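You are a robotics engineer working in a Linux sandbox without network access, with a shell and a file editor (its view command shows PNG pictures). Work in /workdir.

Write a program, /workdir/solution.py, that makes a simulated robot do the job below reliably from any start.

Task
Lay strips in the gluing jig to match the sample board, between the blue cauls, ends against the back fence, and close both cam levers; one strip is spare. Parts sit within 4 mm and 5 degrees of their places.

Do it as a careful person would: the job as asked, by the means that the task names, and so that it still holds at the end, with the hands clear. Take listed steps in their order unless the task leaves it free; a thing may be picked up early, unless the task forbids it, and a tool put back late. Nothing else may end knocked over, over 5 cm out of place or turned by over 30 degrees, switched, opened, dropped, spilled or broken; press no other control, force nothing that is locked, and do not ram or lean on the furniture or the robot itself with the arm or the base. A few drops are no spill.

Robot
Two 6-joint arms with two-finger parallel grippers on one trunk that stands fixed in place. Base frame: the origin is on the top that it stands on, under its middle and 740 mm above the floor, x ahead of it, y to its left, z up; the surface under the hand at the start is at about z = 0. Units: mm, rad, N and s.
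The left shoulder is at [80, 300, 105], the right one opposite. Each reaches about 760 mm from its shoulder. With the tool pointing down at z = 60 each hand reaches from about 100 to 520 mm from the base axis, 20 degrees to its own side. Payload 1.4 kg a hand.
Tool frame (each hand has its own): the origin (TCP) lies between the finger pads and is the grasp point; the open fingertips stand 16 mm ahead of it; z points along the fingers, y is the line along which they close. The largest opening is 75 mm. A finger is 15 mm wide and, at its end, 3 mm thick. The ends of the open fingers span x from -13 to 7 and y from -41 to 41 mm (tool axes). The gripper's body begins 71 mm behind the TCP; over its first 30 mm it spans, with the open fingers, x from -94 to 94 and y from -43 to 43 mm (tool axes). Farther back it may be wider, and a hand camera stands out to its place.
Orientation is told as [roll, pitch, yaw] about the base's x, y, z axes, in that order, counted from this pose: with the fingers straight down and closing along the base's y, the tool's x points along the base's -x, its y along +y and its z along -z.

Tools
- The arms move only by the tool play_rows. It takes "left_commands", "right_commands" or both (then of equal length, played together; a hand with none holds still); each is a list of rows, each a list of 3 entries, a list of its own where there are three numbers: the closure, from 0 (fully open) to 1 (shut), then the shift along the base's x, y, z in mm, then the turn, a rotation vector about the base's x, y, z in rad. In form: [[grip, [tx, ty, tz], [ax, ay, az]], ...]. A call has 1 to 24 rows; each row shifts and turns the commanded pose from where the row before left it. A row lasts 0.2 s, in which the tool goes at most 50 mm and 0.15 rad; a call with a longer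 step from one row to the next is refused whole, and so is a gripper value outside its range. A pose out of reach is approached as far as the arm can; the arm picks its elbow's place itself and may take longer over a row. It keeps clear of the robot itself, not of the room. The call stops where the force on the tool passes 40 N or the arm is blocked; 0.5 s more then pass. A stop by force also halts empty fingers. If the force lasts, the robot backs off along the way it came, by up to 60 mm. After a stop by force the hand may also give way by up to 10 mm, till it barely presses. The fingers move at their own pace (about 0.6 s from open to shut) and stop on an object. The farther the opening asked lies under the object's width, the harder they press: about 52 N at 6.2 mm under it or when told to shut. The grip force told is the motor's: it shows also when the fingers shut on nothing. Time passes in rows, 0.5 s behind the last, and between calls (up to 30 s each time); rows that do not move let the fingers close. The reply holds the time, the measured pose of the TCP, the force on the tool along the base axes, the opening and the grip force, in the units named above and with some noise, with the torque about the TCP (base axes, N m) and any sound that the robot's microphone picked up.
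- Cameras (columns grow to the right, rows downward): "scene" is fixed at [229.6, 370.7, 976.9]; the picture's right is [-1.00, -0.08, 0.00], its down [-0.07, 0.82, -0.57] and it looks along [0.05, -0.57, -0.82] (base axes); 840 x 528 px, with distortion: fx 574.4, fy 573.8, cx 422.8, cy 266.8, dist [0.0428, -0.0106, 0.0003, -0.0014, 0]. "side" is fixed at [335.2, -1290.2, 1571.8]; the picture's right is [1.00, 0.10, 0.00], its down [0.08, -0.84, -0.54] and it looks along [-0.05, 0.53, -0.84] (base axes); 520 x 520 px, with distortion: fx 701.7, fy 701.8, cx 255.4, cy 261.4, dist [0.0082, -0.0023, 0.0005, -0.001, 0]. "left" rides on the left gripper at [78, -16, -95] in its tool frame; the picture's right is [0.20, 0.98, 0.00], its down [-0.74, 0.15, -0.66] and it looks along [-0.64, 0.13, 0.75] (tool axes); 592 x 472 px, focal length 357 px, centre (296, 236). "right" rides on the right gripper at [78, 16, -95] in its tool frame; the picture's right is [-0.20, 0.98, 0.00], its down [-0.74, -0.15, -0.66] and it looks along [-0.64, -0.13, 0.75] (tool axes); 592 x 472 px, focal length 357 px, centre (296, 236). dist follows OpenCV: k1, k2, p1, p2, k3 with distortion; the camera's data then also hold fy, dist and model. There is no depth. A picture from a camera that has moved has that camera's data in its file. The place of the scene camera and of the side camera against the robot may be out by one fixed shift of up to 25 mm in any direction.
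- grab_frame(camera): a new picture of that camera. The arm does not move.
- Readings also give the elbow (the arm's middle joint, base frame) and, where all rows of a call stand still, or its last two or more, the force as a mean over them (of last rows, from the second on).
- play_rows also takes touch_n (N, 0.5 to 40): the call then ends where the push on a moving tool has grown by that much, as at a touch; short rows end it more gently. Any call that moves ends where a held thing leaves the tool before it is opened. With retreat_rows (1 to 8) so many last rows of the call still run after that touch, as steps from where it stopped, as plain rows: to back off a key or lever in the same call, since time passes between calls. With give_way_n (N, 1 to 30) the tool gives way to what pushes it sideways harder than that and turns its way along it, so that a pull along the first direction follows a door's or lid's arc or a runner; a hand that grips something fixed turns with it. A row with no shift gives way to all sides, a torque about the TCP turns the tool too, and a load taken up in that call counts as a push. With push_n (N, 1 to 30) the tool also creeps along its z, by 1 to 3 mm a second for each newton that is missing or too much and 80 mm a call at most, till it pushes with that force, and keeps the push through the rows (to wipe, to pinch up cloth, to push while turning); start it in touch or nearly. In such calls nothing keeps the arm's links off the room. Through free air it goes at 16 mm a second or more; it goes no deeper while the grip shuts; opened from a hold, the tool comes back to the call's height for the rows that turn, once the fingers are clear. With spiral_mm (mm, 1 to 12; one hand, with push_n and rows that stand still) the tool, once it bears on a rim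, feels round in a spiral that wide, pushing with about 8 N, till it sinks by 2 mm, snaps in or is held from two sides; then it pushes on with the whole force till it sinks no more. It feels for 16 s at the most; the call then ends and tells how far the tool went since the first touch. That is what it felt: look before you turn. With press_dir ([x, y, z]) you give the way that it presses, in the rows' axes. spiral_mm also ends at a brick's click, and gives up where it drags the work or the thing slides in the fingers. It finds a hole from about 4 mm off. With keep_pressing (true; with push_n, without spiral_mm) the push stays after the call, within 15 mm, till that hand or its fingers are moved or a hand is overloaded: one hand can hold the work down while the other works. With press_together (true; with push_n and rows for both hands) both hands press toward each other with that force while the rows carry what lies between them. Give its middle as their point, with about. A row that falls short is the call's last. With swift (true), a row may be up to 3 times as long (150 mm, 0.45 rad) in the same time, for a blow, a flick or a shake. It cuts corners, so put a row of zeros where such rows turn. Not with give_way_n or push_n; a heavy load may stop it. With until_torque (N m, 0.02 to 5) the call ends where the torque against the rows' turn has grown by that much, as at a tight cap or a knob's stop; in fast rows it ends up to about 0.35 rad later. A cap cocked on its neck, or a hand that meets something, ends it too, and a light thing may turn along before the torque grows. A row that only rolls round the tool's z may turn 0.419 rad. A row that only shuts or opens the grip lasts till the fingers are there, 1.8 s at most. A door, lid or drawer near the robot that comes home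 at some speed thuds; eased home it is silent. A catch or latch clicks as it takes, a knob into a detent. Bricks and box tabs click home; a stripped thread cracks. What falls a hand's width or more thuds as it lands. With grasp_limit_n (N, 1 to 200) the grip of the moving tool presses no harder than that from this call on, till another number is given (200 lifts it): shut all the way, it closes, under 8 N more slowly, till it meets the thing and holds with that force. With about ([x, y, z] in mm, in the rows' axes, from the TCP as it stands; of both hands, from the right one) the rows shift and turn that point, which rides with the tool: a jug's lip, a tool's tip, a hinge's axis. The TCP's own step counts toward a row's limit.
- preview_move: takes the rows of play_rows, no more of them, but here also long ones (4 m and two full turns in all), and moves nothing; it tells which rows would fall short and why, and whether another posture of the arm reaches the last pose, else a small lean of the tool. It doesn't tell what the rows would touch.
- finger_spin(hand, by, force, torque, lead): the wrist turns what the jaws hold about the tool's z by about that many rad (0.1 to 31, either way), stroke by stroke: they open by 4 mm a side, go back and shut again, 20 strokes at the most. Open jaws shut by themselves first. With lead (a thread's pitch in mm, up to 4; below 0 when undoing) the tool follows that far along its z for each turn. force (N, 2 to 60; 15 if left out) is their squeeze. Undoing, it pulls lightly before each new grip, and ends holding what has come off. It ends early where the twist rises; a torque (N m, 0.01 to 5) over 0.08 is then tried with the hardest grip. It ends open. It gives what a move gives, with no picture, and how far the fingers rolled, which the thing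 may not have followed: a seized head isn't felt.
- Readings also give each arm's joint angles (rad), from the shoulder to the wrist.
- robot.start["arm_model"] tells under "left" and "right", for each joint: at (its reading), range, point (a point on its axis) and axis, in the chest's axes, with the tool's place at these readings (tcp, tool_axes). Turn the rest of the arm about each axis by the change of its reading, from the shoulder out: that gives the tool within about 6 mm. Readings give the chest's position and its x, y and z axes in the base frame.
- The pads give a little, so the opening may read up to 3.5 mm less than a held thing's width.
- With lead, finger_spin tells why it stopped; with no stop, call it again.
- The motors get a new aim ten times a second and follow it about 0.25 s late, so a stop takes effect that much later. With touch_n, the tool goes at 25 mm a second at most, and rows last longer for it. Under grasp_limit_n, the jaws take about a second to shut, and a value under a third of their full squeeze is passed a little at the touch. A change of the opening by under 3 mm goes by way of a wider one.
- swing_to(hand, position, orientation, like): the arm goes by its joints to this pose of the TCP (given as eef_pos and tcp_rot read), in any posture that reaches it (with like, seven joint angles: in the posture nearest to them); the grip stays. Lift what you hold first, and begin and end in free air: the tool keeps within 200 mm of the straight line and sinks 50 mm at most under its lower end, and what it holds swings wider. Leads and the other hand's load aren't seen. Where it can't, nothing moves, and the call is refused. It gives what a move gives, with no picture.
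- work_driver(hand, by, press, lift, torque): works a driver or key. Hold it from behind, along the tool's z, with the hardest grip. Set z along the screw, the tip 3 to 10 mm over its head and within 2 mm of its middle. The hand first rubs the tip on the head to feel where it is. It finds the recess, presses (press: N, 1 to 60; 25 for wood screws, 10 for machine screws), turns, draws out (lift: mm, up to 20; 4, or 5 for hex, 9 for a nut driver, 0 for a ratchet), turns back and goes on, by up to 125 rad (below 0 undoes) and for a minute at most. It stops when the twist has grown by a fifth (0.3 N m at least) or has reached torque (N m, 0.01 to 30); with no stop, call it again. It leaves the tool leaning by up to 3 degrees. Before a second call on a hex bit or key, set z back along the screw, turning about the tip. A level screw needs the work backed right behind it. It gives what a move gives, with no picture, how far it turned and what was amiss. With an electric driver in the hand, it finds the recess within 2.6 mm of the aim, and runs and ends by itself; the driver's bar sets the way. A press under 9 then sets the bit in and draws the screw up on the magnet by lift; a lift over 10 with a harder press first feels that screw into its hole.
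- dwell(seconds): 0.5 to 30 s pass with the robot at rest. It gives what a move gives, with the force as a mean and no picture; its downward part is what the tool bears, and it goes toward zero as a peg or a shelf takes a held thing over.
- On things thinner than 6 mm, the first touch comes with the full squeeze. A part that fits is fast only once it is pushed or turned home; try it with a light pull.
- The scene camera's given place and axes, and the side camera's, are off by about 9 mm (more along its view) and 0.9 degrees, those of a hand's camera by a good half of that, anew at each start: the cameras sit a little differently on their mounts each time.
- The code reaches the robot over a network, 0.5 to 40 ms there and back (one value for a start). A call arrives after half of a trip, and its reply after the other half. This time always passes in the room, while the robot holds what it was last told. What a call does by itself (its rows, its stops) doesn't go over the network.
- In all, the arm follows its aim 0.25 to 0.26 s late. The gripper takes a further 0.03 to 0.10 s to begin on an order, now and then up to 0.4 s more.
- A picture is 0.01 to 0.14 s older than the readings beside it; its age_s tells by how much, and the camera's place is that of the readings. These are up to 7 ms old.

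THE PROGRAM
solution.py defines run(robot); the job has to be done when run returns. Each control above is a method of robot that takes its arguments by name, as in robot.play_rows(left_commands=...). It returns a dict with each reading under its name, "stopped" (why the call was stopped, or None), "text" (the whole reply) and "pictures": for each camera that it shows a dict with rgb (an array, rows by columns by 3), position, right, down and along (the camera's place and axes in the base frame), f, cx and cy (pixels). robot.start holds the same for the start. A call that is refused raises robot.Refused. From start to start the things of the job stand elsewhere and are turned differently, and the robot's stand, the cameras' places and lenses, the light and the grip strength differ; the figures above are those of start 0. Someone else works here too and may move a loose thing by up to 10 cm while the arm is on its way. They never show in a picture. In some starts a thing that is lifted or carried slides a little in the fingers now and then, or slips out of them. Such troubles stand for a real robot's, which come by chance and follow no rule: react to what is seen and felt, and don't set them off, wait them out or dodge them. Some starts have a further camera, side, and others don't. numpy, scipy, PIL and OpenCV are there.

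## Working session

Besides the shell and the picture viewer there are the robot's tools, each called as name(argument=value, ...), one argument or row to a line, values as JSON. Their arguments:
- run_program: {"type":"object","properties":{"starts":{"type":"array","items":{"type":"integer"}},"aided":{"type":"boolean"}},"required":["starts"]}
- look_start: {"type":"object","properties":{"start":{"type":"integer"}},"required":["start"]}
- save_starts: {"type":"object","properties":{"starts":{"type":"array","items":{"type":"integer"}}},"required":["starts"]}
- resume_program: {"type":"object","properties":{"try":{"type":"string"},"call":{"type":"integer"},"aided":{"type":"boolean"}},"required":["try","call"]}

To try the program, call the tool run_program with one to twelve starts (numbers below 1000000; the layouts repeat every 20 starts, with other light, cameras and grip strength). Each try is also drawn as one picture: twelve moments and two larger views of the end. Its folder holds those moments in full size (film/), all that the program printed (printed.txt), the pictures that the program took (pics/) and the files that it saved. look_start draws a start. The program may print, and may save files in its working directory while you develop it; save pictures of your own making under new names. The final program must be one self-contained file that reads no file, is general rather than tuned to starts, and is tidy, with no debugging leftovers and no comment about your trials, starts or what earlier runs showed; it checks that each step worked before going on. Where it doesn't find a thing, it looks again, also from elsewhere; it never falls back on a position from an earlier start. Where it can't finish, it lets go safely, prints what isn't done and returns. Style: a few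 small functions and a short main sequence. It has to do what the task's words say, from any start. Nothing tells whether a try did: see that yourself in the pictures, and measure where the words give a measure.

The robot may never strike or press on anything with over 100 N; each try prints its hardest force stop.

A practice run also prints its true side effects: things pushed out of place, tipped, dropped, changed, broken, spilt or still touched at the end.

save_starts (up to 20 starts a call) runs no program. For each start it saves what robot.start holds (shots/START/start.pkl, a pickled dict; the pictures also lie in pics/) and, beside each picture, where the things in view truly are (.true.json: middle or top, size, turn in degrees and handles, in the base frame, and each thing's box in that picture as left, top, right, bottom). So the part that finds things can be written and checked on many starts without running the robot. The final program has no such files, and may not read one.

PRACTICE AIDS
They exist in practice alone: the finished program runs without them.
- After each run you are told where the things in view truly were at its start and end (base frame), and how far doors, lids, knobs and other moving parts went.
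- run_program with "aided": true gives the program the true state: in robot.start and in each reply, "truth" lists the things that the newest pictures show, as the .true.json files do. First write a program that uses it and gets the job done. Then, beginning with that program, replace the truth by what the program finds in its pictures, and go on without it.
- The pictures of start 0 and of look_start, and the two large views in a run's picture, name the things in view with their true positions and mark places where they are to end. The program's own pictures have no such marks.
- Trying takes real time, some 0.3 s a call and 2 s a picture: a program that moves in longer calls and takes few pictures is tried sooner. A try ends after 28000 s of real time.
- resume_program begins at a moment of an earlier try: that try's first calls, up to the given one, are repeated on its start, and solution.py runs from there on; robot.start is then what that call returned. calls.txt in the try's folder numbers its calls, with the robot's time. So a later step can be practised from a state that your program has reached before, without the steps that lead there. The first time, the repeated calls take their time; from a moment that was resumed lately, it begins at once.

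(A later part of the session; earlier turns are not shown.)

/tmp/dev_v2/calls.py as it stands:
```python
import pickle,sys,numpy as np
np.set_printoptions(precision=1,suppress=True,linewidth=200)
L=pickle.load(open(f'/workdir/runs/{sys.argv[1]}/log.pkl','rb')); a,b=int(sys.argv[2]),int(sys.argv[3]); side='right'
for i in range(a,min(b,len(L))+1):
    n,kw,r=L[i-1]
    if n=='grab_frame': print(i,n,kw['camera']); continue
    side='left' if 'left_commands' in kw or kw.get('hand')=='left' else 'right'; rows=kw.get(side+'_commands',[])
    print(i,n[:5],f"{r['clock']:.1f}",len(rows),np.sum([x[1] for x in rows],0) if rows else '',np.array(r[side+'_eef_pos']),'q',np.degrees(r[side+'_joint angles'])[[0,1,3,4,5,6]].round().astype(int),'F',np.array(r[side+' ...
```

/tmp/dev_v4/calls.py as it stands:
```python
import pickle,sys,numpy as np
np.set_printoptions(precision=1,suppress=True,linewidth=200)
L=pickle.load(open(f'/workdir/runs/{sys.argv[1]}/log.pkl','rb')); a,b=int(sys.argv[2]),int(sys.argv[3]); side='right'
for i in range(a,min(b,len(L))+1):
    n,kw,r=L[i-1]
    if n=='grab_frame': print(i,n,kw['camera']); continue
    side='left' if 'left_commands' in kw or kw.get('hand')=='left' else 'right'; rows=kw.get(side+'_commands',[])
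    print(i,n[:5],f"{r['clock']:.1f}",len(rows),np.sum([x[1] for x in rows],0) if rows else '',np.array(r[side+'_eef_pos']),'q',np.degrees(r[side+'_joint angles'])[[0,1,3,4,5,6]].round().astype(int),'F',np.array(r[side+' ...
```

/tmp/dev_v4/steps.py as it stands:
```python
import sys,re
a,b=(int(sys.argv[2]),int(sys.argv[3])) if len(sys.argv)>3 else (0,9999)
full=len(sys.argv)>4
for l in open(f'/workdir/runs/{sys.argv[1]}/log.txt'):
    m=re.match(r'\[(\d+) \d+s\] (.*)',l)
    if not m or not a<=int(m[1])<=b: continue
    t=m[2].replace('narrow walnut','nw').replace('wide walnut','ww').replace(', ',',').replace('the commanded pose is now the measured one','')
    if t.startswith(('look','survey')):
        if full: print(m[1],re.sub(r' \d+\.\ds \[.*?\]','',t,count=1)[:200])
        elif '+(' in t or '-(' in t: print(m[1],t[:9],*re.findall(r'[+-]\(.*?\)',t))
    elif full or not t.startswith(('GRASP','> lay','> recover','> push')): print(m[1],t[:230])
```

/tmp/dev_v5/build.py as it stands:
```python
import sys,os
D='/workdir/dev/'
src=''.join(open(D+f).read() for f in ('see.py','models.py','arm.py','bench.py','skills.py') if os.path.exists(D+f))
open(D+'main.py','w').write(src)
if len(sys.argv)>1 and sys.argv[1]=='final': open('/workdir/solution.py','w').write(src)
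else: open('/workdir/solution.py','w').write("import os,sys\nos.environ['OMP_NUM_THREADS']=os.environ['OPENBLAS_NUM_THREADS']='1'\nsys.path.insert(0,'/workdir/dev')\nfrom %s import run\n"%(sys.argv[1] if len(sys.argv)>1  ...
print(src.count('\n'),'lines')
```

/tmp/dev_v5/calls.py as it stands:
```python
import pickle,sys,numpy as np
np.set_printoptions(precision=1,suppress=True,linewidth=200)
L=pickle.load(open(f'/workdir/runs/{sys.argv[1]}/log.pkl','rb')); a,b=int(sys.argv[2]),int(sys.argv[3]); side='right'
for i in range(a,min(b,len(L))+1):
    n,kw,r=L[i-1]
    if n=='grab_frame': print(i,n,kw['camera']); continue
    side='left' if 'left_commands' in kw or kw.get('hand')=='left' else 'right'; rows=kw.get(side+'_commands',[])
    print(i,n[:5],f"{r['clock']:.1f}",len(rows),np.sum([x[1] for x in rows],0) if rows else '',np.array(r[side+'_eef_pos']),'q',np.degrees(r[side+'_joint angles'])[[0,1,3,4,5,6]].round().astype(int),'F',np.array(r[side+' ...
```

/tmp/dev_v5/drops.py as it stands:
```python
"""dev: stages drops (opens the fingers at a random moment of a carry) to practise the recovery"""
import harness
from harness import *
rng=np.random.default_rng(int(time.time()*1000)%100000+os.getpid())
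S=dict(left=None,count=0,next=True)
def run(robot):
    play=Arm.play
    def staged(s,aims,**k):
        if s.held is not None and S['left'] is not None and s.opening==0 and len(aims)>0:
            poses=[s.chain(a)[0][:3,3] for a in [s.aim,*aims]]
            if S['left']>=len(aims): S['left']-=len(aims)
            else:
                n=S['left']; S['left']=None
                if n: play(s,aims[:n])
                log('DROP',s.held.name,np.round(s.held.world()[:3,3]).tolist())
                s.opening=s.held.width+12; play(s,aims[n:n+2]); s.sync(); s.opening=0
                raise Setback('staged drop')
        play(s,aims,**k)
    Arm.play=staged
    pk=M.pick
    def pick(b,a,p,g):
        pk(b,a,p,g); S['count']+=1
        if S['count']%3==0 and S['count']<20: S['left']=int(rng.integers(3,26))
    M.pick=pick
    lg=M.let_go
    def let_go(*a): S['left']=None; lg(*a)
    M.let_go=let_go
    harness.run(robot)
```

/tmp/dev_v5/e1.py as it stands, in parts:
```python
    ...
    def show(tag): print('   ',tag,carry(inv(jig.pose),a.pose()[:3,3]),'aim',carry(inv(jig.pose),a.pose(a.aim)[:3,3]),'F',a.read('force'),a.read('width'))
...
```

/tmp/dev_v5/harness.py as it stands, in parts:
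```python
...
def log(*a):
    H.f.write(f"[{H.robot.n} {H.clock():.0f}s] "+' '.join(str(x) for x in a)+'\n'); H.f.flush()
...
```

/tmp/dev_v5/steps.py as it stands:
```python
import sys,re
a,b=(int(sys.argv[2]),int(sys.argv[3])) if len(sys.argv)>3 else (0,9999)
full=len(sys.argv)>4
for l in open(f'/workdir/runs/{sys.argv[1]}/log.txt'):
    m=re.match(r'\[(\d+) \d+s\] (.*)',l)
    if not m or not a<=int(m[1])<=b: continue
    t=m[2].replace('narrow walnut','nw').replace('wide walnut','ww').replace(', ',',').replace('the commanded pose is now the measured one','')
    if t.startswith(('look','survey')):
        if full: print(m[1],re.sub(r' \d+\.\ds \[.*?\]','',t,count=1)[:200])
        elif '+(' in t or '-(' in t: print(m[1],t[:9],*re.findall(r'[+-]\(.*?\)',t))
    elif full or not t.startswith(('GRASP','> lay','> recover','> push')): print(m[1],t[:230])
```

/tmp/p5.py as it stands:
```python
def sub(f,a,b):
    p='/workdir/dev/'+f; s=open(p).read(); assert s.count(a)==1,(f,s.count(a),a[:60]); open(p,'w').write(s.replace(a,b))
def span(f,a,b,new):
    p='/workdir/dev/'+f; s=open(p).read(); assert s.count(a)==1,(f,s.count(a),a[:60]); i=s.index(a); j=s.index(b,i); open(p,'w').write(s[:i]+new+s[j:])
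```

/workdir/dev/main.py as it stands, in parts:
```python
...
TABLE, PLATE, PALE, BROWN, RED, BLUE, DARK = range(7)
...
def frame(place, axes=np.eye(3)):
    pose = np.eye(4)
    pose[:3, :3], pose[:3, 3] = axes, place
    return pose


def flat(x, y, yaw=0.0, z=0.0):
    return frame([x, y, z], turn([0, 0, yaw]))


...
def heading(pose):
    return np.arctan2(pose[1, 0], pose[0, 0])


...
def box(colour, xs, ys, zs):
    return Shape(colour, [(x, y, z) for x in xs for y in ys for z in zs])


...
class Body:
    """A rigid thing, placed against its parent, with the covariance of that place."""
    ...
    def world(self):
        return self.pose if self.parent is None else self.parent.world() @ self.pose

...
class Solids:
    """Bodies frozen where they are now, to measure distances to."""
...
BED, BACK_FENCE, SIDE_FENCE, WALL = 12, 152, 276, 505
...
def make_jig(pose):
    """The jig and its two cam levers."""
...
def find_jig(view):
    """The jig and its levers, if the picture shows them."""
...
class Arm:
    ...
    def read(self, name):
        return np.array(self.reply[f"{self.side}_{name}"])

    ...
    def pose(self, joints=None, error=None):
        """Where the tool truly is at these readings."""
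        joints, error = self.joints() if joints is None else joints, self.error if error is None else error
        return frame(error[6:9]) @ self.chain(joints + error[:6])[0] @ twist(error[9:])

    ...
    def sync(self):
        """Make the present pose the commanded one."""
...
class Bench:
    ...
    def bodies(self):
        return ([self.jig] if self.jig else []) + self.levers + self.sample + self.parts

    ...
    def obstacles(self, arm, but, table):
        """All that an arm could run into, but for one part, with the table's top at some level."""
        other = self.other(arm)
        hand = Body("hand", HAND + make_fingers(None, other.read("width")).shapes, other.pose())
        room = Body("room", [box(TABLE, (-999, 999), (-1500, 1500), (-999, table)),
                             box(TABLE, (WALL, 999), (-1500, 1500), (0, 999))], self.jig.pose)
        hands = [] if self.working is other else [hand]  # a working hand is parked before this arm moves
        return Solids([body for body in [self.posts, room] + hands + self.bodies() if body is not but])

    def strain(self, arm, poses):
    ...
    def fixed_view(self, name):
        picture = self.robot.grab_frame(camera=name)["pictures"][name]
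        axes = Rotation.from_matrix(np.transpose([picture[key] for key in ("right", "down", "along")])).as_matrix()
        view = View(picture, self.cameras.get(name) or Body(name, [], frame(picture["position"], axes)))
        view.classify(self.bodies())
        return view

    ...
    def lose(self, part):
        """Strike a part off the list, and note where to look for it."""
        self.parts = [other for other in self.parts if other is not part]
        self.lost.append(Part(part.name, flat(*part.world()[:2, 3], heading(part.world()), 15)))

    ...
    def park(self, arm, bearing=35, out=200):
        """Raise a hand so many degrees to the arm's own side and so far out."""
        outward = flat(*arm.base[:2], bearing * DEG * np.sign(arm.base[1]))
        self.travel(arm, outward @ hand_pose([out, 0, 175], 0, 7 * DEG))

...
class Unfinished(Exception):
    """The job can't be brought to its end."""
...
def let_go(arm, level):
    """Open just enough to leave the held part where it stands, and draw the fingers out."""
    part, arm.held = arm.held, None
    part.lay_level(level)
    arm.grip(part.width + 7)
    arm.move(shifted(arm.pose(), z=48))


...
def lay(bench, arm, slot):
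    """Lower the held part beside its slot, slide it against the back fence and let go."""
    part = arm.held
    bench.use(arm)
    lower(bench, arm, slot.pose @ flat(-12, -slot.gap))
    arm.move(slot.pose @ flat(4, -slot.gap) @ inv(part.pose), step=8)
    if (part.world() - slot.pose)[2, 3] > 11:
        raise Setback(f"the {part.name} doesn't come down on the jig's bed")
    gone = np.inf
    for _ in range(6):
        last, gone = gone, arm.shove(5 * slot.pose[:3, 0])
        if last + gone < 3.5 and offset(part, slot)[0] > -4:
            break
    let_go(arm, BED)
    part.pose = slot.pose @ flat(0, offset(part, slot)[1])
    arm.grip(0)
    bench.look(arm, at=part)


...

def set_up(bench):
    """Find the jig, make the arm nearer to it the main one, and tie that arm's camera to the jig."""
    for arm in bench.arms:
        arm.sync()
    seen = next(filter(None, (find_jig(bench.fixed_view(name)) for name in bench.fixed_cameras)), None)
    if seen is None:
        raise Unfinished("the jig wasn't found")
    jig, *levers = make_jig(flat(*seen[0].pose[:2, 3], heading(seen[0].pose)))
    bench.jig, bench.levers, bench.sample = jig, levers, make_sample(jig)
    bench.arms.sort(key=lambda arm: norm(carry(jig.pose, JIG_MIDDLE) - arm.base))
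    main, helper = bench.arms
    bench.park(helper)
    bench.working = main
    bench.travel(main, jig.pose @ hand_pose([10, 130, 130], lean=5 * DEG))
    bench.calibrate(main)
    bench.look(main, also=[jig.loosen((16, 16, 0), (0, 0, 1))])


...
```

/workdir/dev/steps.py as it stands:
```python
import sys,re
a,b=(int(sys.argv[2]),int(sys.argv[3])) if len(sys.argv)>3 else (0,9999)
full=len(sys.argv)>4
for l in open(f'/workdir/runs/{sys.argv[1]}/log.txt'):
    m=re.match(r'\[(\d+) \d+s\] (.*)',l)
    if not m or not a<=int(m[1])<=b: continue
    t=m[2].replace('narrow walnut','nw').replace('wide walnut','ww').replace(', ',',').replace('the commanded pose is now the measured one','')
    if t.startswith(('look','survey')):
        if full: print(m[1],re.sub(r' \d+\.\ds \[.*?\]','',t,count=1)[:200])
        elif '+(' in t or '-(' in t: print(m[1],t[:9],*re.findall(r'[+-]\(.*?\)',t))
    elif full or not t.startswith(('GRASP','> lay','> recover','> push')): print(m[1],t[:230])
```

View /workdir/view/a.png

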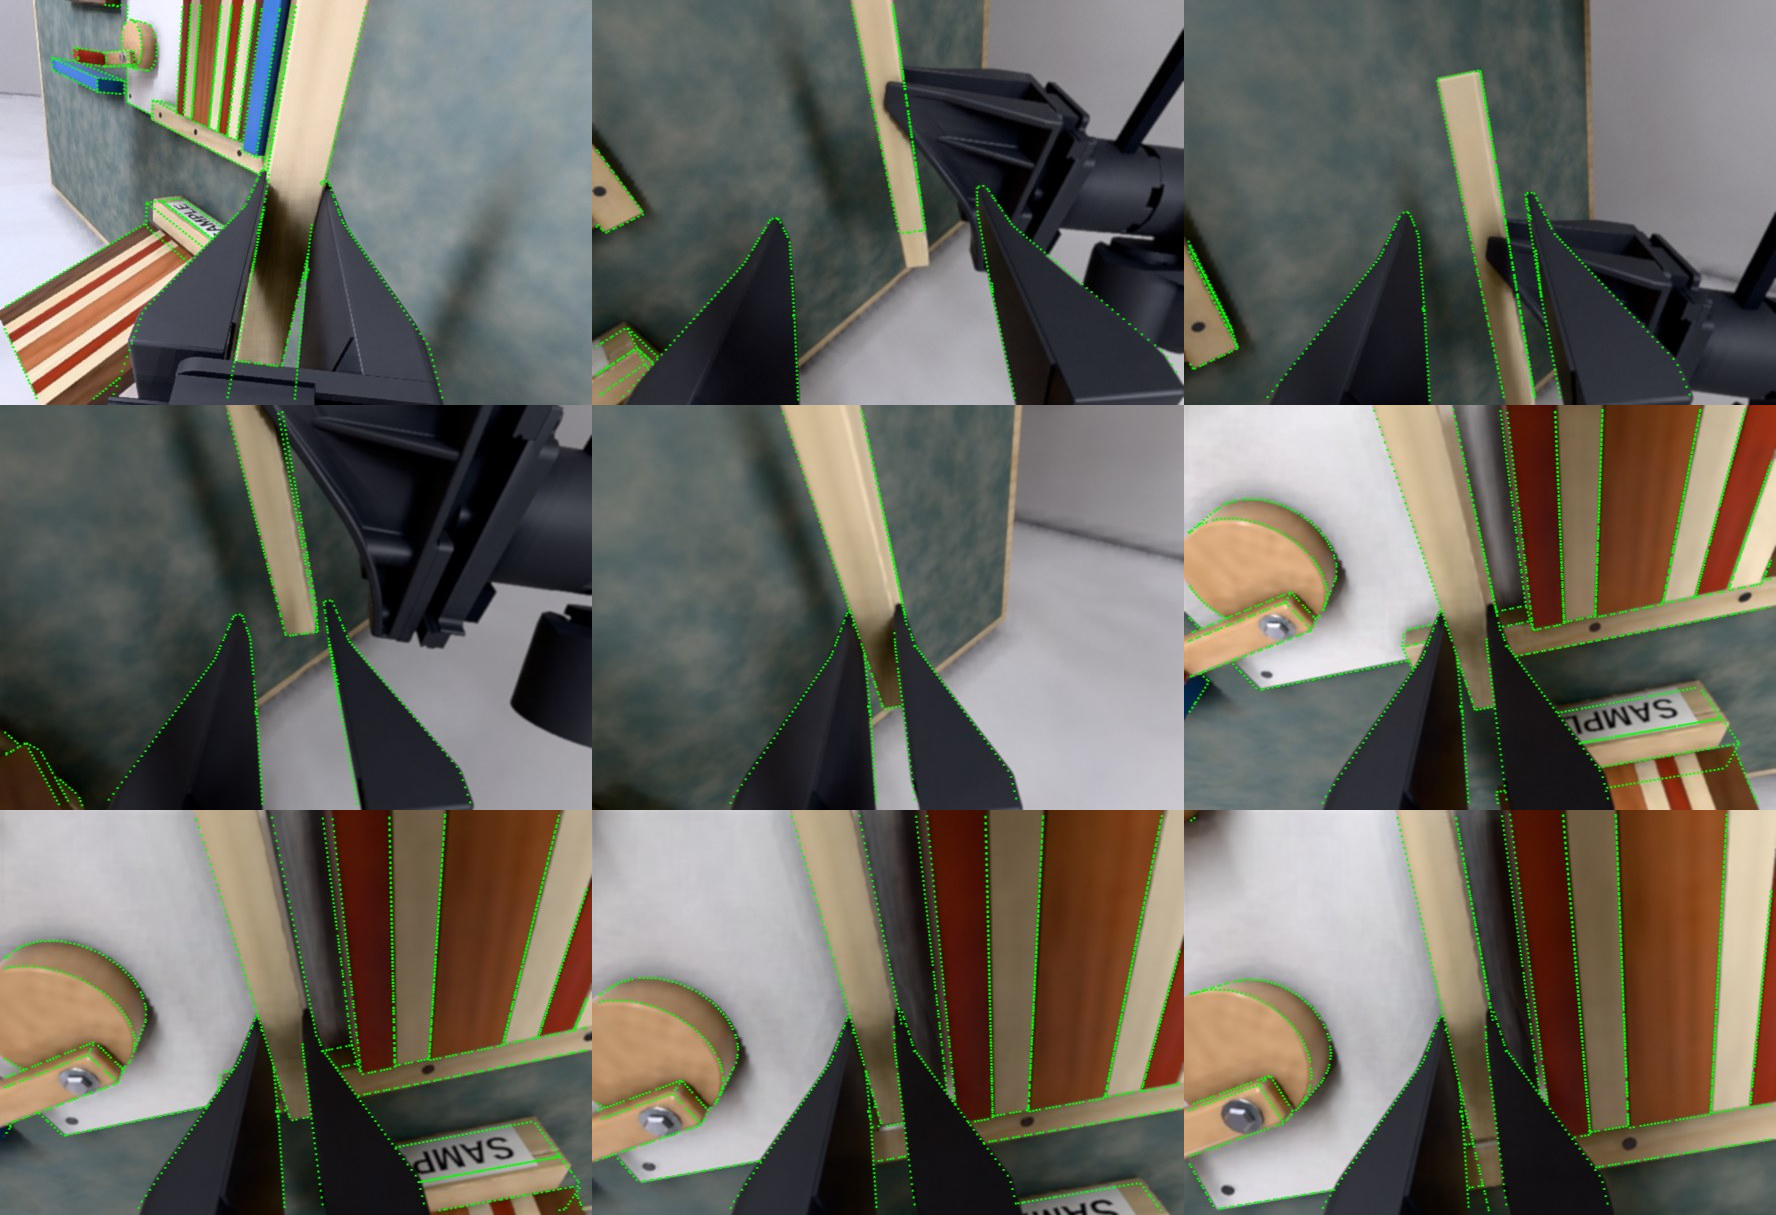

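```bash
cd /workdir/dev; python3 - <<'E'
import cv2,numpy as np,glob,os
D='/workdir/runs/029_start268/'
F=sorted([f for f in glob.glob(D+'pics/*right.png')],key=lambda f:int(os.path.basename(f).split('_')[0]))
ims=[]
for k in (82,85,124):
    o=cv2.imread(D+'o%03d.jpg'%k)
    best=min(F,key=lambda f:np.abs(cv2.imread(f)[:405:4,::4].astype(int)-o[::4,::4]).mean())
    r=cv2.imread(best)[:405]; print(k,best)
    ims+=[cv2.resize(x[:,170:370],None,fx=2.2,fy=2.2,interpolation=cv2.INTER_CUBIC) for x in (r,o)]
cv2.imwrite('/workdir/view/a.png',np.hstack(ims[:4]))
E
```

```text
82 /workdir/runs/029_start268/pics/454_right.png
85 /workdir/runs/029_start268/pics/473_right.png
124 /workdir/runs/029_start268/pics/715_right.png
```

View /workdir/view/a.png

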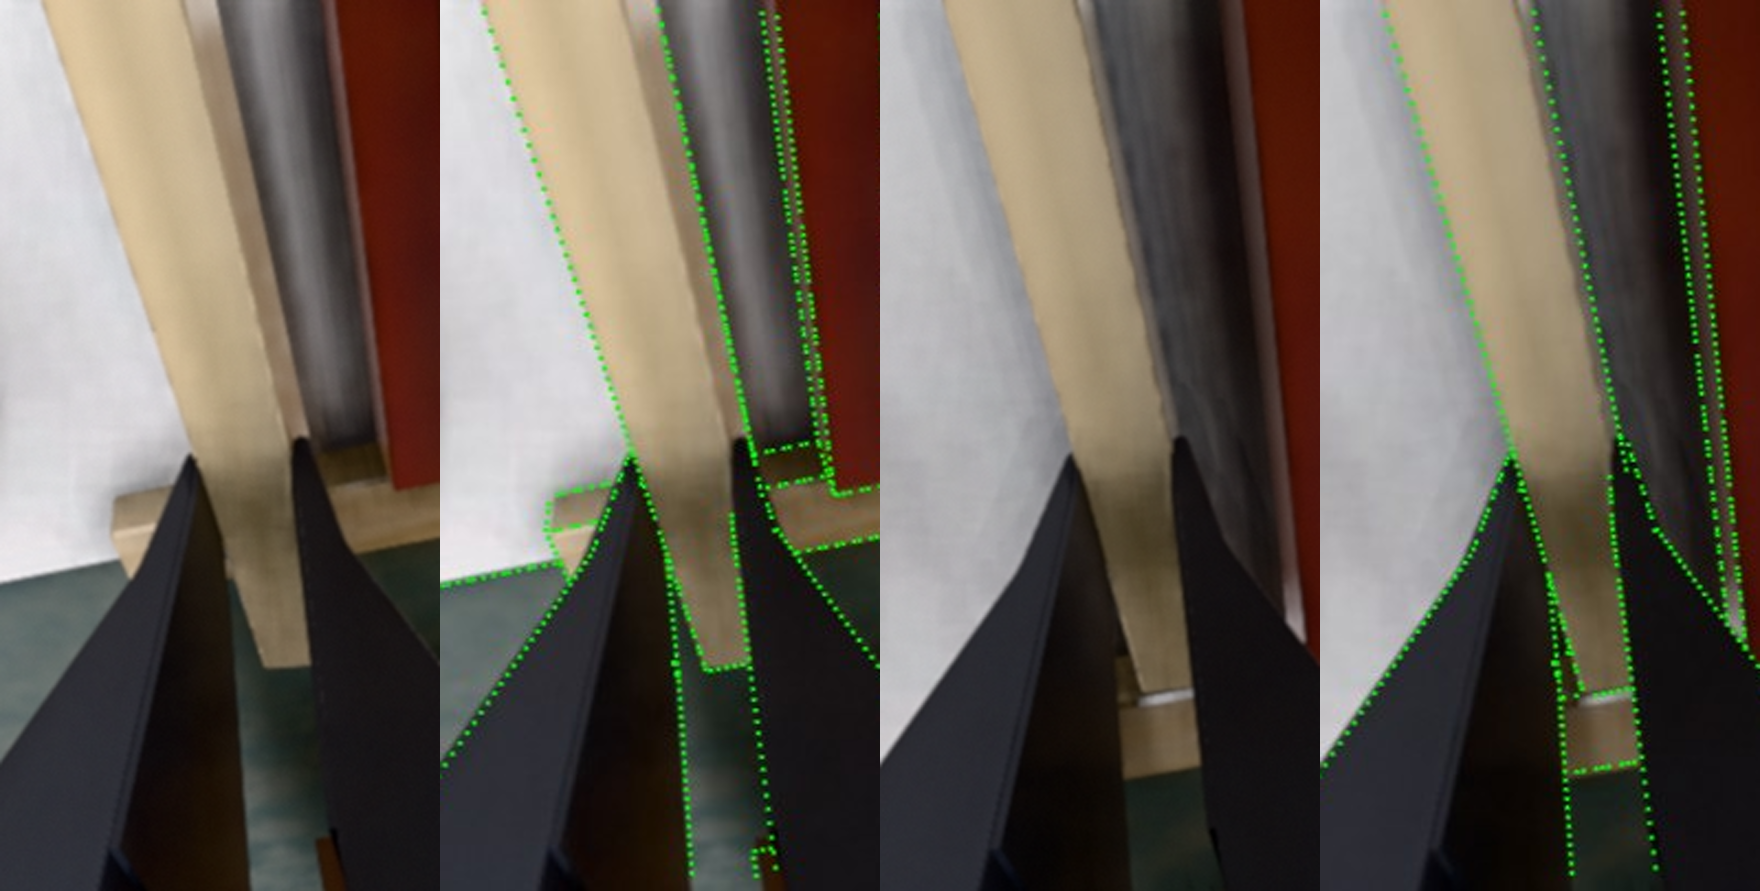

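save_starts(
  starts=[268],
)

```text
shots/268: start.pkl, pics/000_scene.true.json, pics/000_right.true.json, pics/000_left.true.json, pics/000_side.true.json
```

```bash
cd /workdir/runs; grep -c "come down" */log.txt | grep -v ':0'; echo; cat */log.txt | grep -o "PRINT setback: .*" | sed 's/the commanded pose.*//; s/row [0-9]*/row N/; s/[0-9]\+ mm/N mm/; s/(left hand)\|(right hand)//; s/left arm\|right arm/arm/; s/wide walnut\|narrow walnut\|maple\|padauk\|cherry\|caul/X/g' | sort | uniq -c | sort -rn | head -30
```

```text
019_start16/log.txt:1
026_start237/log.txt:1
029_start268/log.txt:18

     99 PRINT setback: the arm: out of reach
     78 PRINT setback: staged drop
     35 PRINT setback: the X isn't where it was
     31 PRINT setback: there is no room to look from
     20 PRINT setback: the X doesn't come down on the jig's bed
     13 PRINT setback: the arm: stopped in row N : the held thing left the tool; 
      8 PRINT setback: what the fingers closed on is N mm wide
      6 PRINT setback: the arm: stopped in row N : the force on the tool passed its limit at 40 N (the readings are from after the stop); 
      3 PRINT setback: the arm: a pose is out of reach
      2 PRINT setback: the X has slipped out
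      1 PRINT setback: the fingers met something on their way down to the X
      1 PRINT setback: no grasp reaches the X
```

```bash
cd /workdir/dev; n=$(grep "come down" ../runs/026_start237/log.txt | sed 's/\[\([0-9]*\).*/\1/'); python3 steps.py 026_start237 $((n-22)) $((n+30)) f | cut -c1-170; python3 calls.py 026_start237 $((n-9)) $((n+2)) | cut -c1-130; n=$(grep "come down" ../runs/019_start16/log.txt | sed 's/\[\([0-9]*\).*/\1/'); python3 steps.py 019_start16 $((n-12)) $((n+20)) f | cut -c1-170
```

```text
337 look o068 [1045.0,0.82] | *maple[-0.3,0.2,0.0,0.2]
337 > pick left ww [269,-117,11] 92
339 look o069 [373.0,0.84] | *ww[-7.2,1.4,0.0,-0.2]
341 look o070 [341.0,0.85] | *ww[-6.1,1.6,0.0,-0.1]
341 GRASP back 0 lean 10 roll -0 open 28 j3 60 ww 0.87 fill 0.92
349 look o071 [338.0,0.84] | *ww[-4.5,0.2,2.7,-0.2]
349 > lay 
351 look o072 [1297.0,0.79] | *ww[-5.2,-0.3,-0.8,0.7] tilt3/1
355 RELOC ww [-31.  -0.  15.  -0.   1.   0.]
355 look o073 [1162.0,0.75] | *ww[25.3,-0.3,13.4,0.3]
356 PRINT setback: the ww doesn't come down on the jig's bed
356 > recover 
358 > lay 
360 RELOC ww [21.  0.  1. -0. -1.  0.]
360 look o074 [1147.0,0.79] | *ww[0.5,-0.5,7.7,0.2] tilt5/1
367 look o075 [1086.0,0.75] | *ww[-1.5,-0.2,-0.1,0.2]
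374 look o076 [1274.0,0.8] | *ww[-0.0,0.1,0.0,0.7]
374 > push_sideways ww [ -0.  -18.1  -0.3]
384 look o077 [1086.0,0.84] | *ww[0.6,-0.6,0.0,0.3]
384 > pick left caul [449,-53,20] 87
386 look o078 [365.0,0.79] | *caul[0.4,-0.0,0.0,0.3]
347 play_ 663.1 4 [0. 0. 0.] [ 266.1 -128.4   24.3] q [ 64  47  60  61  83 -23] F [-2  6  1] 29.4 
348 play_ 664.9 6 [ 2.7 11.6 62.8] [ 267.5 -121.9   78.7] q [ 63  47  48  74  83 -23] F [-3  5 -4] 29.4 
349 grab_frame left
350 play_ 673.4 23 [ 58.4 321.4   2. ] [326.  196.6  86.5] q [ 19   1 111  56  90  20] F [ 0 -1  2] 29.6 
351 grab_frame left
352 play_ 677.3 2 [ -1.   -5.5 -10. ] [327.6 194.6  76.6] q [ 18   3 111  55  90  20] F [-1 -2  0] 29.6 
353 play_ 678.7 4 [ -2.1  -2.5 -36.7] [326.  193.4  40.6] q [ 19   5 118  46  90  20] F [0 0 0] 29.6 
354 play_ 679.6 2 [-0.4  0.1 -1.5] [325.8 193.1  38.3] q [ 19   6 118  46  90  20] F [-1  0  1] 29.6 
355 grab_frame left
356 play_ 685.5 10 [ 58.    0.6 -11.8] [346.8 193.   31.9] q [ 17  14 109  50  88  18] F [-11  -1   9] 29.6 
357 play_ 686.9 4 [0. 0. 0.] [346.8 193.1  31.9] q [ 17  14 109  50  88  18] F [-11  -1   9] 29.3 
358 play_ 688.4 5 [-37.1   3.8  72. ] [342.1 194.4  80.7] q [ 17  11 102  61  88  18] F [ 1  0 -4] 29.3 
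314 look o074 [532.0,0.79] | *cherry[-2.8,1.6,2.6,-0.3]
314 > lay 
316 look o075 [918.0,0.77] | *cherry[-0.7,0.1,0.0,0.4] tilt2/1
320 RELOC cherry [-12.   0.  14.  -0.   0.   0.]
320 look o076 [681.0,0.78] | *cherry[12.2,0.1,14.1,0.3]
321 PRINT setback: the cherry doesn't come down on the jig's bed
321 > recover 
323 > lay 
325 RELOC cherry [16.  0.  2.  0. -8.  0.]
325 look o077 [855.0,0.75] | *cherry[-16.7,0.0,9.3,-0.1] tilt2/3
332 look o078 [674.0,0.78] | *cherry[-17.4,0.6,1.4,0.3]
```

```bash
cd /workdir/dev; cat > /tmp/e2.py <<'E'
exec(open('/tmp/p5.py').read())
sub('skills.py','''    if (part.world() - slot.pose)[2, 3] > 11:
''','''    if (part.world() - slot.pose)[2, 3] > 11:
        bench.misses += 1
        if bench.misses > 1:
            arm.sync()
            let_go(arm, BED)
            bench.lose(part)
''')
sub('bench.py','''        room = Body("room", [box(TABLE, (-999, 999), (-1500, 1500), (-999, table)),
                             box(TABLE, (WALL, 999), (-1500, 1500), (0, 999))], self.jig.pose)
        hands = [] if self.working is other else [hand]  # a working hand is parked before this arm moves
        return Solids([body for body in [self.posts, room] + hands + self.bodies() if body is not but])
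''','''        room = [self.posts, Body("table", [box(TABLE, (-999, 999), (-1500, 1500), (-999, table))], np.eye(4))]
        room += [Body("wall", [box(TABLE, (WALL, 999), (-1500, 1500), (0, 999))], self.jig.pose)] if self.jig else []
        room += [] if self.working is other else [hand]  # a working hand is parked before this arm moves
        return Solids([body for body in room + self.bodies() if body is not but])
''')
span('skills.py','def set_up(','    bench.jig, bench.levers, bench.sample =','''def locate_jig(bench):
    """Where the fixed cameras see the jig; the arms move aside if it doesn't show."""
    for bearing in (35, 70, -10):
        for name in bench.fixed_cameras:
            seen = find_jig(bench.fixed_view(name))
            if seen:
                return flat(*seen[0].pose[:2, 3], heading(seen[0].pose))
        for arm in bench.arms:
            bench.park(arm, bearing)
    raise Unfinished("the jig wasn't found")


def set_up(bench):
    """Find the jig, make the arm nearer to it the main one, and tie that arm's camera to the jig."""
    for arm in bench.arms:
        arm.sync()
    jig, *levers = make_jig(locate_jig(bench))
''')
sub('skills.py','for bearing in (35, 70, -10):','for bearing in (70, -10, 35):')
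E
python3 /tmp/e2.py; python3 build.py; sed -n '/^def locate_jig/,/^def sample_views/p' skills.py; awk 'length>124' main.py | wc -l; python3 -m pyflakes main.py 2>&1 | head
```

```text
1749 lines
def locate_jig(bench):
    """Where the fixed cameras see the jig; the arms move aside if it doesn't show."""
    for bearing in (70, -10, 35):
        for name in bench.fixed_cameras:
            seen = find_jig(bench.fixed_view(name))
            if seen:
                return flat(*seen[0].pose[:2, 3], heading(seen[0].pose))
        for arm in bench.arms:
            bench.park(arm, bearing)
    raise Unfinished("the jig wasn't found")


def set_up(bench):
    """Find the jig, make the arm nearer to it the main one, and tie that arm's camera to the jig."""
    for arm in bench.arms:
        arm.sync()
    jig, *levers = make_jig(locate_jig(bench))
    bench.jig, bench.levers, bench.sample = jig, levers, make_sample(jig)
    bench.arms.sort(key=lambda arm: norm(carry(jig.pose, JIG_MIDDLE) - arm.base))
    main, helper = bench.arms
    bench.park(helper)
    bench.working = main
    bench.travel(main, jig.pose @ hand_pose([10, 130, 130], lean=5 * DEG))
    bench.calibrate(main)
    bench.look(main, also=[jig.loosen((16, 16, 0), (0, 0, 1))])


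def sample_views(bench):
3
python3.13: No module named pyflakes
```

```bash
cd /workdir/dev; cat > trouble.py <<'E'
"""dev: staged drops, a jig that isn't seen at first, and a wrong estimate of one held part"""
import drops
from harness import *
T=dict(blind=3,lays=0,part=None)
def run(robot):
    fj=M.find_jig
    def find_jig(v):
        T['blind']-=1
        return fj(v) if T['blind']<0 else None
    M.find_jig=find_jig
    lw=M.lower
    def lower(b,a,g):
        lw(b,a,g); T['lays']+=1
        if T['lays']==5: T['part']=a.held
        if a.held is T['part']: a.held.pose=a.held.pose@frame([0,0,13]); log('FAKE')
    M.lower=lower
    drops.run(robot)
E
python3 build.py trouble; awk 'length>124' main.py
```

```text
1749 lines
    (PALE, (.15, .1, .6), (.045, .07, .27)), (PALE, (.19, .18, .2), (.04, .08, .3)), (PALE, (.25, .36, -.1), (.05, .15, .38)),
    (BROWN, (.28, .04, .05), (.08, .08, .32)), (BROWN, (.57, .52, -.05), (.065, .2, .28)), (BROWN, (.61, .9, -.45), (.07, .17, .4)),
        self.camera = Body("camera", [], frame([77.5, 16.4 * s, -95], Rotation.from_matrix(np.transpose(mount)).as_matrix()),
```

run_program(
  starts=[276,277,278,279,280,283],
  aided=true,
)

```text
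start 276: the program ran to its end; ended at 5229 s after 1975 calls; force stops 0; side effects: none; picture: runs/031_start276/film.png
truly, at the start (base frame, mm): blue caul middle [215.0, 602.0, 20.0], turned 2.0 degrees; wide walnut strip middle [272.0, -114.0, 11.0], turned -4.0 degrees; narrow maple strip middle [321.0, 585.0, 11.0], turned -9.0 degrees; narrow padauk strip middle [385.0, -81.0, 11.0], turned -1.0 degrees; narrow maple strip middle [625.0, 508.0, 11.0], turned 26.0 degrees; wide cherry strip middle [150.0, 528.0, 11.0], turned 6.0 degrees; narrow maple strip middle [186.0, -66.0, 11.0], turned -8.0 degrees; narrow padauk strip middle [435.0, 566.0, 11.0], turned 4.0 degrees; narrow maple strip middle [424.0, -111.0, 11.0], turned 3.0 degrees; wide walnut strip middle [381.0, 590.0, 11.0], turned 3.0 degrees; blue caul middle [554.0, -104.0, 20.0], turned 169.0 degrees; narrow walnut strip middle [335.0, -75.0, 11.0], turned 1.0 degrees; far cam lever middle [389.0, 120.0, 31.0], turned to 0.0 degrees (shut 0.0, open 100.0); near cam lever middle [279.0, 120.0, 31.0], turned to 0.0 degrees (shut 0.0, open 100.0)
truly, at the end (base frame, mm): blue caul middle [340.0, 400.0, 32.0], turned -90.0 degrees; wide walnut strip middle [272.0, -114.0, 11.0], turned -4.0 degrees; narrow maple strip middle [216.0, -116.0, 11.0], turned 1.0 degrees; narrow padauk strip middle [385.0, -81.0, 11.0], turned -1.0 degrees; narrow maple strip middle [625.0, 508.0, 11.0], turned 26.0 degrees; wide cherry strip middle [150.0, 528.0, 11.0], turned 6.0 degrees; narrow maple strip middle [186.0, -66.0, 11.0], turned -8.0 degrees; narrow padauk strip middle [435.0, 566.0, 11.0], turned 4.0 degrees; narrow maple strip middle [424.0, -111.0, 11.0], turned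 3.0 degrees; wide walnut strip middle [340.0, 375.0, 23.0], turned -90.0 degrees; blue caul middle [554.0, -104.0, 20.0], turned 169.0 degrees; near cam lever middle [279.0, 120.0, 31.0], turned to 0.0 degrees (shut 0.0, open 100.0); far cam lever middle [389.0, 120.0, 31.0], turned to 0.0 degrees (shut 0.0, open 100.0); narrow walnut strip middle [335.0, -75.0, 11.0], turned 1.0 degrees
truly, parts that move: far cam lever turns from 0 (shut) to 100 (open) degrees: 0 at the start, 0 to 0 on the way, 0 at the end; near cam lever turns from 0 (shut) to 100 (open) degrees: 0 at the start, 0 to 0 on the way, 0 at the end
 1 mm wide / setback: what the fingers closed on is 1 mm wide / setback: what the fingers closed on is 1 mm wide / setback: what the fingers closed on is 1 mm wide / setback: what the fingers closed on is 1 mm wide / setback: what the fingers closed on is 1 mm wide / setback: what the fingers closed on is 1 mm wide / setback: what the fingers closed on is 1 mm wide / not done: the jig isn't filled
1973 calls 5228s real 8528s
VERDICT FAIL 0,0 0,0 285,156,z-12,a-64 95,230,z-12,a-86 285,188,z-12,a-64 -190,233,z-12,a-84 -154,-336,z-12,a82 95,312,z-12,a-86 -154,-304,z-12,a82 0,160 0,210 [0, 0]

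start 277: the program ran to its end; ended at 1433 s after 679 calls; force stops 0; side effects: none; picture: runs/031_start277/film.png
truly, at the start (base frame, mm): blue caul middle [281.0, 618.0, 20.0], turned -10.0 degrees; wide walnut strip middle [272.0, -115.0, 11.0], turned 2.0 degrees; narrow maple strip middle [344.0, 595.0, 11.0], turned 0.0 degrees; narrow padauk strip middle [393.0, -94.0, 11.0], turned -1.0 degrees; narrow maple strip middle [596.0, 518.0, 11.0], turned -23.0 degrees; wide cherry strip middle [154.0, 556.0, 11.0], turned 134.0 degrees; narrow maple strip middle [151.0, 98.0, 11.0], turned -140.0 degrees; narrow padauk strip middle [461.0, 595.0, 11.0], turned -2.0 degrees; narrow maple strip middle [561.0, -49.0, 11.0], turned -18.0 degrees; wide walnut strip middle [401.0, 582.0, 11.0], turned 1.0 degrees; blue caul middle [450.0, -54.0, 20.0], turned -3.0 degrees; narrow walnut strip middle [335.0, -75.0, 11.0], turned 1.0 degrees; far cam lever middle [389.0, 120.0, 31.0], turned to 0.0 degrees (shut 0.0, open 100.0); near cam lever middle [279.0, 120.0, 31.0], turned to 0.0 degrees (shut 0.0, open 100.0)
truly, at the end (base frame, mm): blue caul middle [340.0, 400.0, 32.0], turned -90.0 degrees; wide walnut strip middle [340.0, 215.0, 23.0], turned -90.0 degrees; narrow maple strip middle [340.0, 320.0, 23.0], turned 90.0 degrees; narrow padauk strip middle [340.0, 254.0, 23.0], turned 90.0 degrees; narrow maple strip middle [340.0, 270.0, 23.0], turned -90.0 degrees; wide cherry strip middle [340.0, 295.0, 23.0], turned 90.0 degrees; narrow maple strip middle [340.0, 352.0, 23.0], turned -90.0 degrees; narrow padauk strip middle [340.0, 336.0, 23.0], turned -90.0 degrees; narrow maple strip middle [339.0, 238.0, 23.0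], turned -90.0 degrees; wide walnut strip middle [340.0, 375.0, 23.0], turned -90.0 degrees; blue caul middle [340.0, 190.0, 32.0], turned 90.0 degrees; near cam lever middle [275.0, 146.0, 31.0], turned to 100.0 degrees (shut 0.0, open 100.0); far cam lever middle [385.0, 146.0, 31.0], turned to 100.0 degrees (shut 0.0, open 100.0); narrow walnut strip middle [334.0, -75.0, 11.0], turned 1.0 degrees; striped sample board middle [653.0, 295.0, 125.0], turned -90.0 degrees
truly, parts that move: far cam lever turns from 0 (shut) to 100 (open) degrees: 0 at the start, 0 to 100 on the way, 100 at the end; near cam lever turns from 0 (shut) to 100 (open) degrees: 0 at the start, 0 to 100 on the way, 100 at the end
setback: staged drop / setback: staged drop / setback: the maple doesn't come down on the jig's bed / setback: the maple doesn't come down on the jig's bed / setback: staged drop / setback: staged drop / setback: staged drop / done
677 calls 1433s real 2309s
VERDICT OK 0,0 0,0 0,0 0,0 0,0 0,0 0,0 0,0 -1,0 0,0 0,0 [100, 100]

start 278: the program ran to its end; ended at 1275 s after 607 calls; force stops 0; side effects: none; picture: runs/031_start278/film.png
truly, at the start (base frame, mm): blue caul middle [242.0, 590.0, 20.0], turned 0.0 degrees; wide walnut strip middle [289.0, -52.0, 11.0], turned -3.0 degrees; narrow maple strip middle [451.0, 559.0, 11.0], turned 3.0 degrees; narrow padauk strip middle [436.0, -75.0, 11.0], turned -14.0 degrees; narrow maple strip middle [523.0, 585.0, 11.0], turned 2.0 degrees; wide cherry strip middle [130.0, 569.0, 11.0], turned -24.0 degrees; narrow maple strip middle [161.0, -41.0, 11.0], turned 131.0 degrees; narrow padauk strip middle [567.0, 549.0, 11.0], turned 5.0 degrees; narrow maple strip middle [500.0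, -107.0, 11.0], turned -2.0 degrees; wide walnut strip middle [383.0, 609.0, 11.0], turned -176.0 degrees; blue caul middle [565.0, 46.0, 20.0], turned 5.0 degrees; narrow walnut strip middle [335.0, -75.0, 11.0], turned 1.0 degrees; far cam lever middle [389.0, 120.0, 31.0], turned to 0.0 degrees (shut 0.0, open 100.0); near cam lever middle [279.0, 120.0, 31.0], turned to 0.0 degrees (shut 0.0, open 100.0)
truly, at the end (base frame, mm): blue caul middle [340.0, 400.0, 32.0], turned -90.0 degrees; wide walnut strip middle [338.0, 215.0, 23.0], turned 90.0 degrees; narrow maple strip middle [340.0, 320.0, 23.0], turned -90.0 degrees; narrow padauk strip middle [340.0, 336.0, 23.0], turned -90.0 degrees; narrow maple strip middle [340.0, 270.0, 23.0], turned -90.0 degrees; wide cherry strip middle [340.0, 295.0, 23.0], turned -90.0 degrees; narrow maple strip middle [340.0, 352.0, 23.0], turned 90.0 degrees; narrow padauk strip middle [340.0, 254.0, 23.0], turned 90.0 degrees; narrow maple strip middle [340.0, 238.0, 23.0], turned 90.0 degrees; wide walnut strip middle [338.0, 375.0, 23.0], turned 90.0 degrees; blue caul middle [340.0, 190.0, 32.0], turned -90.0 degrees; near cam lever middle [275.0, 146.0, 31.0], turned to 100.0 degrees (shut 0.0, open 100.0); far cam lever middle [385.0, 146.0, 31.0], turned to 100.0 degrees (shut 0.0, open 100.0); narrow walnut strip middle [335.0, -75.0, 11.0], turned 1.0 degrees; striped sample board middle [653.0, 295.0, 125.0], turned -90.0 degrees
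truly, parts that move: far cam lever turns from 0 (shut) to 100 (open) degrees: 0 at the start, 0 to 100 on the way, 100 at the end; near cam lever turns from 0 (shut) to 100 (open) degrees: 0 at the start, 0 to 100 on the way, 100 at the end
setback: staged drop / setback: staged drop / setback: staged drop / setback: staged drop / setback: staged drop / done
605 calls 1275s real 2116s
VERDICT OK 0,0 -2,0 0,0 0,0 0,0 0,0 0,0 0,0 0,0 -2,0 0,0 [100, 100]

start 279: the program ran to its end; ended at 1175 s after 565 calls; force stops 0; side effects: none; picture: runs/031_start279/film.png
truly, at the start (base frame, mm): blue caul middle [295.0, 607.0, 20.0], turned -2.0 degrees; wide walnut strip middle [280.0, -75.0, 11.0], turned -2.0 degrees; narrow maple strip middle [339.0, 579.0, 11.0], turned 4.0 degrees; narrow padauk strip middle [379.0, -107.0, 11.0], turned 1.0 degrees; narrow maple strip middle [622.0, 541.0, 11.0], turned 7.0 degrees; wide cherry strip middle [162.0, 564.0, 11.0], turned -25.0 degrees; narrow maple strip middle [176.0, -44.0, 11.0], turned -4.0 degrees; narrow padauk strip middle [456.0, 671.0, 11.0], turned 1.0 degrees; narrow maple strip middle [601.0, 20.0, 11.0], turned 31.0 degrees; wide walnut strip middle [397.0, 600.0, 11.0], turned -7.0 degrees; blue caul middle [457.0, -149.0, 20.0], turned 179.0 degrees; narrow walnut strip middle [335.0, -75.0, 11.0], turned 1.0 degrees; far cam lever middle [389.0, 120.0, 31.0], turned to 0.0 degrees (shut 0.0, open 100.0); near cam lever middle [279.0, 120.0, 31.0], turned to 0.0 degrees (shut 0.0, open 100.0)
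truly, at the end (base frame, mm): blue caul middle [340.0, 400.0, 32.0], turned -90.0 degrees; wide walnut strip middle [340.0, 215.0, 23.0], turned 90.0 degrees; narrow maple strip middle [340.0, 352.0, 23.0], turned -90.0 degrees; narrow padauk strip middle [340.0, 254.0, 23.0], turned 90.0 degrees; narrow maple strip middle [340.0, 270.0, 23.0], turned -90.0 degrees; wide cherry strip middle [340.0, 295.0, 23.0], turned -90.0 degrees; narrow maple strip middle [338.0, 320.0, 23.0], turned -90.0 degrees; narrow padauk strip middle [340.0, 336.0, 23.0], turned -90.0 degrees; narrow maple strip middle [340.0, 238.0, 23.0], turned 90.0 degrees; wide walnut strip middle [340.0, 375.0, 23.0], turned -90.0 degrees; blue caul middle [340.0, 190.0, 32.0], turned -90.0 degrees; near cam lever middle [275.0, 146.0, 31.0], turned to 100.0 degrees (shut 0.0, open 100.0); far cam lever middle [385.0, 146.0, 31.0], turned to 100.0 degrees (shut 0.0, open 100.0); narrow walnut strip middle [335.0, -75.0, 11.0], turned 1.0 degrees; striped sample board middle [653.0, 295.0, 125.0], turned -90.0 degrees
truly, parts that move: far cam lever turns from 0 (shut) to 100 (open) degrees: 0 at the start, 0 to 100 on the way, 100 at the end; near cam lever turns from 0 (shut) to 100 (open) degrees: 0 at the start, 0 to 100 on the way, 100 at the end
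setback: staged drop / setback: staged drop / setback: staged drop / setback: staged drop / done
563 calls 1174s real 1877s
VERDICT OK 0,0 0,0 0,0 0,0 -2,0 0,0 0,0 0,0 0,0 0,0 0,0 [100, 100]

start 280: the program ran to its end; ended at 1465 s after 718 calls; force stops 0; side effects: none; picture: runs/031_start280/film.png
truly, at the start (base frame, mm): blue caul middle [277.0, 19.0, 20.0], turned -5.0 degrees; wide walnut strip middle [279.0, -656.0, 11.0], turned 2.0 degrees; narrow maple strip middle [341.0, 13.0, 11.0], turned 2.0 degrees; narrow padauk strip middle [381.0, -635.0, 11.0], turned 179.0 degrees; narrow maple strip middle [584.0, -38.0, 11.0], turned -8.0 degrees; wide cherry strip middle [150.0, -34.0, 11.0], turned -16.0 degrees; narrow maple strip middle [117.0, -522.0, 11.0], turned 35.0 degrees; narrow padauk strip middle [450.0, 7.0, 11.0], turned 7.0 degrees; narrow maple strip middle [603.0, -562.0, 11.0], turned -3.0 degrees; wide walnut strip middle [392.0, 36.0, 11.0], turned 4.0 degrees; blue caul middle [427.0, -627.0, 20.0], turned 1.0 degrees; narrow walnut strip middle [335.0, -625.0, 11.0], turned 1.0 degrees; near cam lever middle [279.0, -430.0, 31.0], turned to 0.0 degrees (shut 0.0, open 100.0); far cam lever middle [389.0, -430.0, 31.0], turned to 0.0 degrees (shut 0.0, open 100.0)
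truly, at the end (base frame, mm): blue caul middle [340.0, -150.0, 32.0], turned -90.0 degrees; wide walnut strip middle [339.0, -335.0, 23.0], turned 90.0 degrees; narrow maple strip middle [340.0, -198.0, 23.0], turned -90.0 degrees; narrow padauk strip middle [340.0, -214.0, 23.0], turned 90.0 degrees; narrow maple strip middle [340.0, -312.0, 23.0], turned 90.0 degrees; wide cherry strip middle [340.0, -255.0, 23.0], turned -90.0 degrees; narrow maple strip middle [340.0, -230.0, 23.0], turned 90.0 degrees; narrow padauk strip middle [340.0, -296.0, 23.0], turned -90.0 degrees; narrow maple strip middle [340.0, -280.0, 23.0], turned -90.0 degrees; wide walnut strip middle [339.0, -175.0, 23.0], turned -90.0 degrees; blue caul middle [340.0, -361.0, 32.0], turned 90.0 degrees; near cam lever middle [275.0, -404.0, 31.0], turned to 100.0 degrees (shut 0.0, open 100.0); far cam lever middle [385.0, -404.0, 31.0], turned to 100.0 degrees (shut 0.0, open 100.0); narrow walnut strip middle [335.0, -625.0, 11.0], turned 1.0 degrees
truly, parts that move: near cam lever turns from 0 (shut) to 100 (open) degrees: 0 at the start, 0 to 100 on the way, 100 at the end; far cam lever turns from 0 (shut) to 100 (open) degrees: 0 at the start, 0 to 100 on the way, 100 at the end
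setback: staged drop / setback: staged drop / setback: the padauk doesn't come down on the jig's bed / setback: the padauk doesn't come down on the jig's bed / setback: staged drop / setback: staged drop / setback: staged drop / setback: staged drop / done
716 calls 1465s real 2411s
VERDICT OK 0,0 -1,0 0,0 0,0 0,0 0,0 0,0 0,0 0,0 -1,0 0,-1 [100, 100]

start 283: the program ran to its end; ended at 1502 s after 693 calls; force stops 0; side effects: none; picture: runs/031_start283/film.png
truly, at the start (base frame, mm): blue caul middle [288.0, 126.0, 20.0], turned -178.0 degrees; wide walnut strip middle [278.0, -514.0, 11.0], turned -5.0 degrees; narrow maple strip middle [342.0, 122.0, 11.0], turned 4.0 degrees; narrow padauk strip middle [375.0, -572.0, 11.0], turned 2.0 degrees; narrow maple strip middle [601.0, 123.0, 11.0], turned 7.0 degrees; wide cherry strip middle [215.0, 130.0, 11.0], turned -15.0 degrees; narrow maple strip middle [126.0, -461.0, 11.0], turned -8.0 degrees; narrow padauk strip middle [467.0, 107.0, 11.0], turned 8.0 degrees; narrow maple strip middle [634.0, -418.0, 11.0], turned 11.0 degrees; wide walnut strip middle [396.0, 170.0, 11.0], turned -3.0 degrees; blue caul middle [433.0, -503.0, 20.0], turned -1.0 degrees; narrow walnut strip middle [335.0, -525.0, 11.0], turned 1.0 degrees; near cam lever middle [279.0, -330.0, 31.0], turned to 0.0 degrees (shut 0.0, open 100.0); far cam lever middle [389.0, -330.0, 31.0], turned to 0.0 degrees (shut 0.0, open 100.0)
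truly, at the end (base frame, mm): blue caul middle [340.0, -260.0, 32.0], turned -90.0 degrees; wide walnut strip middle [340.0, -75.0, 23.0], turned 90.0 degrees; narrow maple strip middle [340.0, -98.0, 23.0], turned -90.0 degrees; narrow padauk strip middle [340.0, -114.0, 23.0], turned 90.0 degrees; narrow maple strip middle [340.0, -212.0, 23.0], turned 90.0 degrees; wide cherry strip middle [340.0, -155.0, 23.0], turned -90.0 degrees; narrow maple strip middle [340.0, -130.0, 23.0], turned -90.0 degrees; narrow padauk strip middle [340.0, -196.0, 23.0], turned -90.0 degrees; narrow maple strip middle [340.0, -180.0, 23.0], turned -90.0 degrees; wide walnut strip middle [340.0, -235.0, 23.0], turned -90.0 degrees; blue caul middle [340.0, -50.0, 32.0], turned 90.0 degrees; near cam lever middle [275.0, -304.0, 31.0], turned to 100.0 degrees (shut 0.0, open 100.0); narrow walnut strip middle [335.0, -525.0, 11.0], turned 1.0 degrees; far cam lever middle [385.0, -304.0, 31.0], turned to 100.0 degrees (shut 0.0, open 100.0)
truly, parts that move: near cam lever turns from 0 (shut) to 100 (open) degrees: 0 at the start, 0 to 100 on the way, 100 at the end; far cam lever turns from 0 (shut) to 100 (open) degrees: 0 at the start, 0 to 100 on the way, 100 at the end
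setback: staged drop / setback: the maple isn't where it was / setback: staged drop / setback: the maple doesn't come down on the jig's bed / setback: the maple doesn't come down on the jig's bed / setback: staged drop / setback: the maple isn't where it was / setback: staged drop / setback: what seemed a wide walnut is a narrow walnut / setback: staged drop / done
691 calls 1502s real 2386s
VERDICT OK 0,0 0,0 0,0 0,0 0,0 0,0 0,0 0,0 0,0 0,0 0,0 [100, 100]
```

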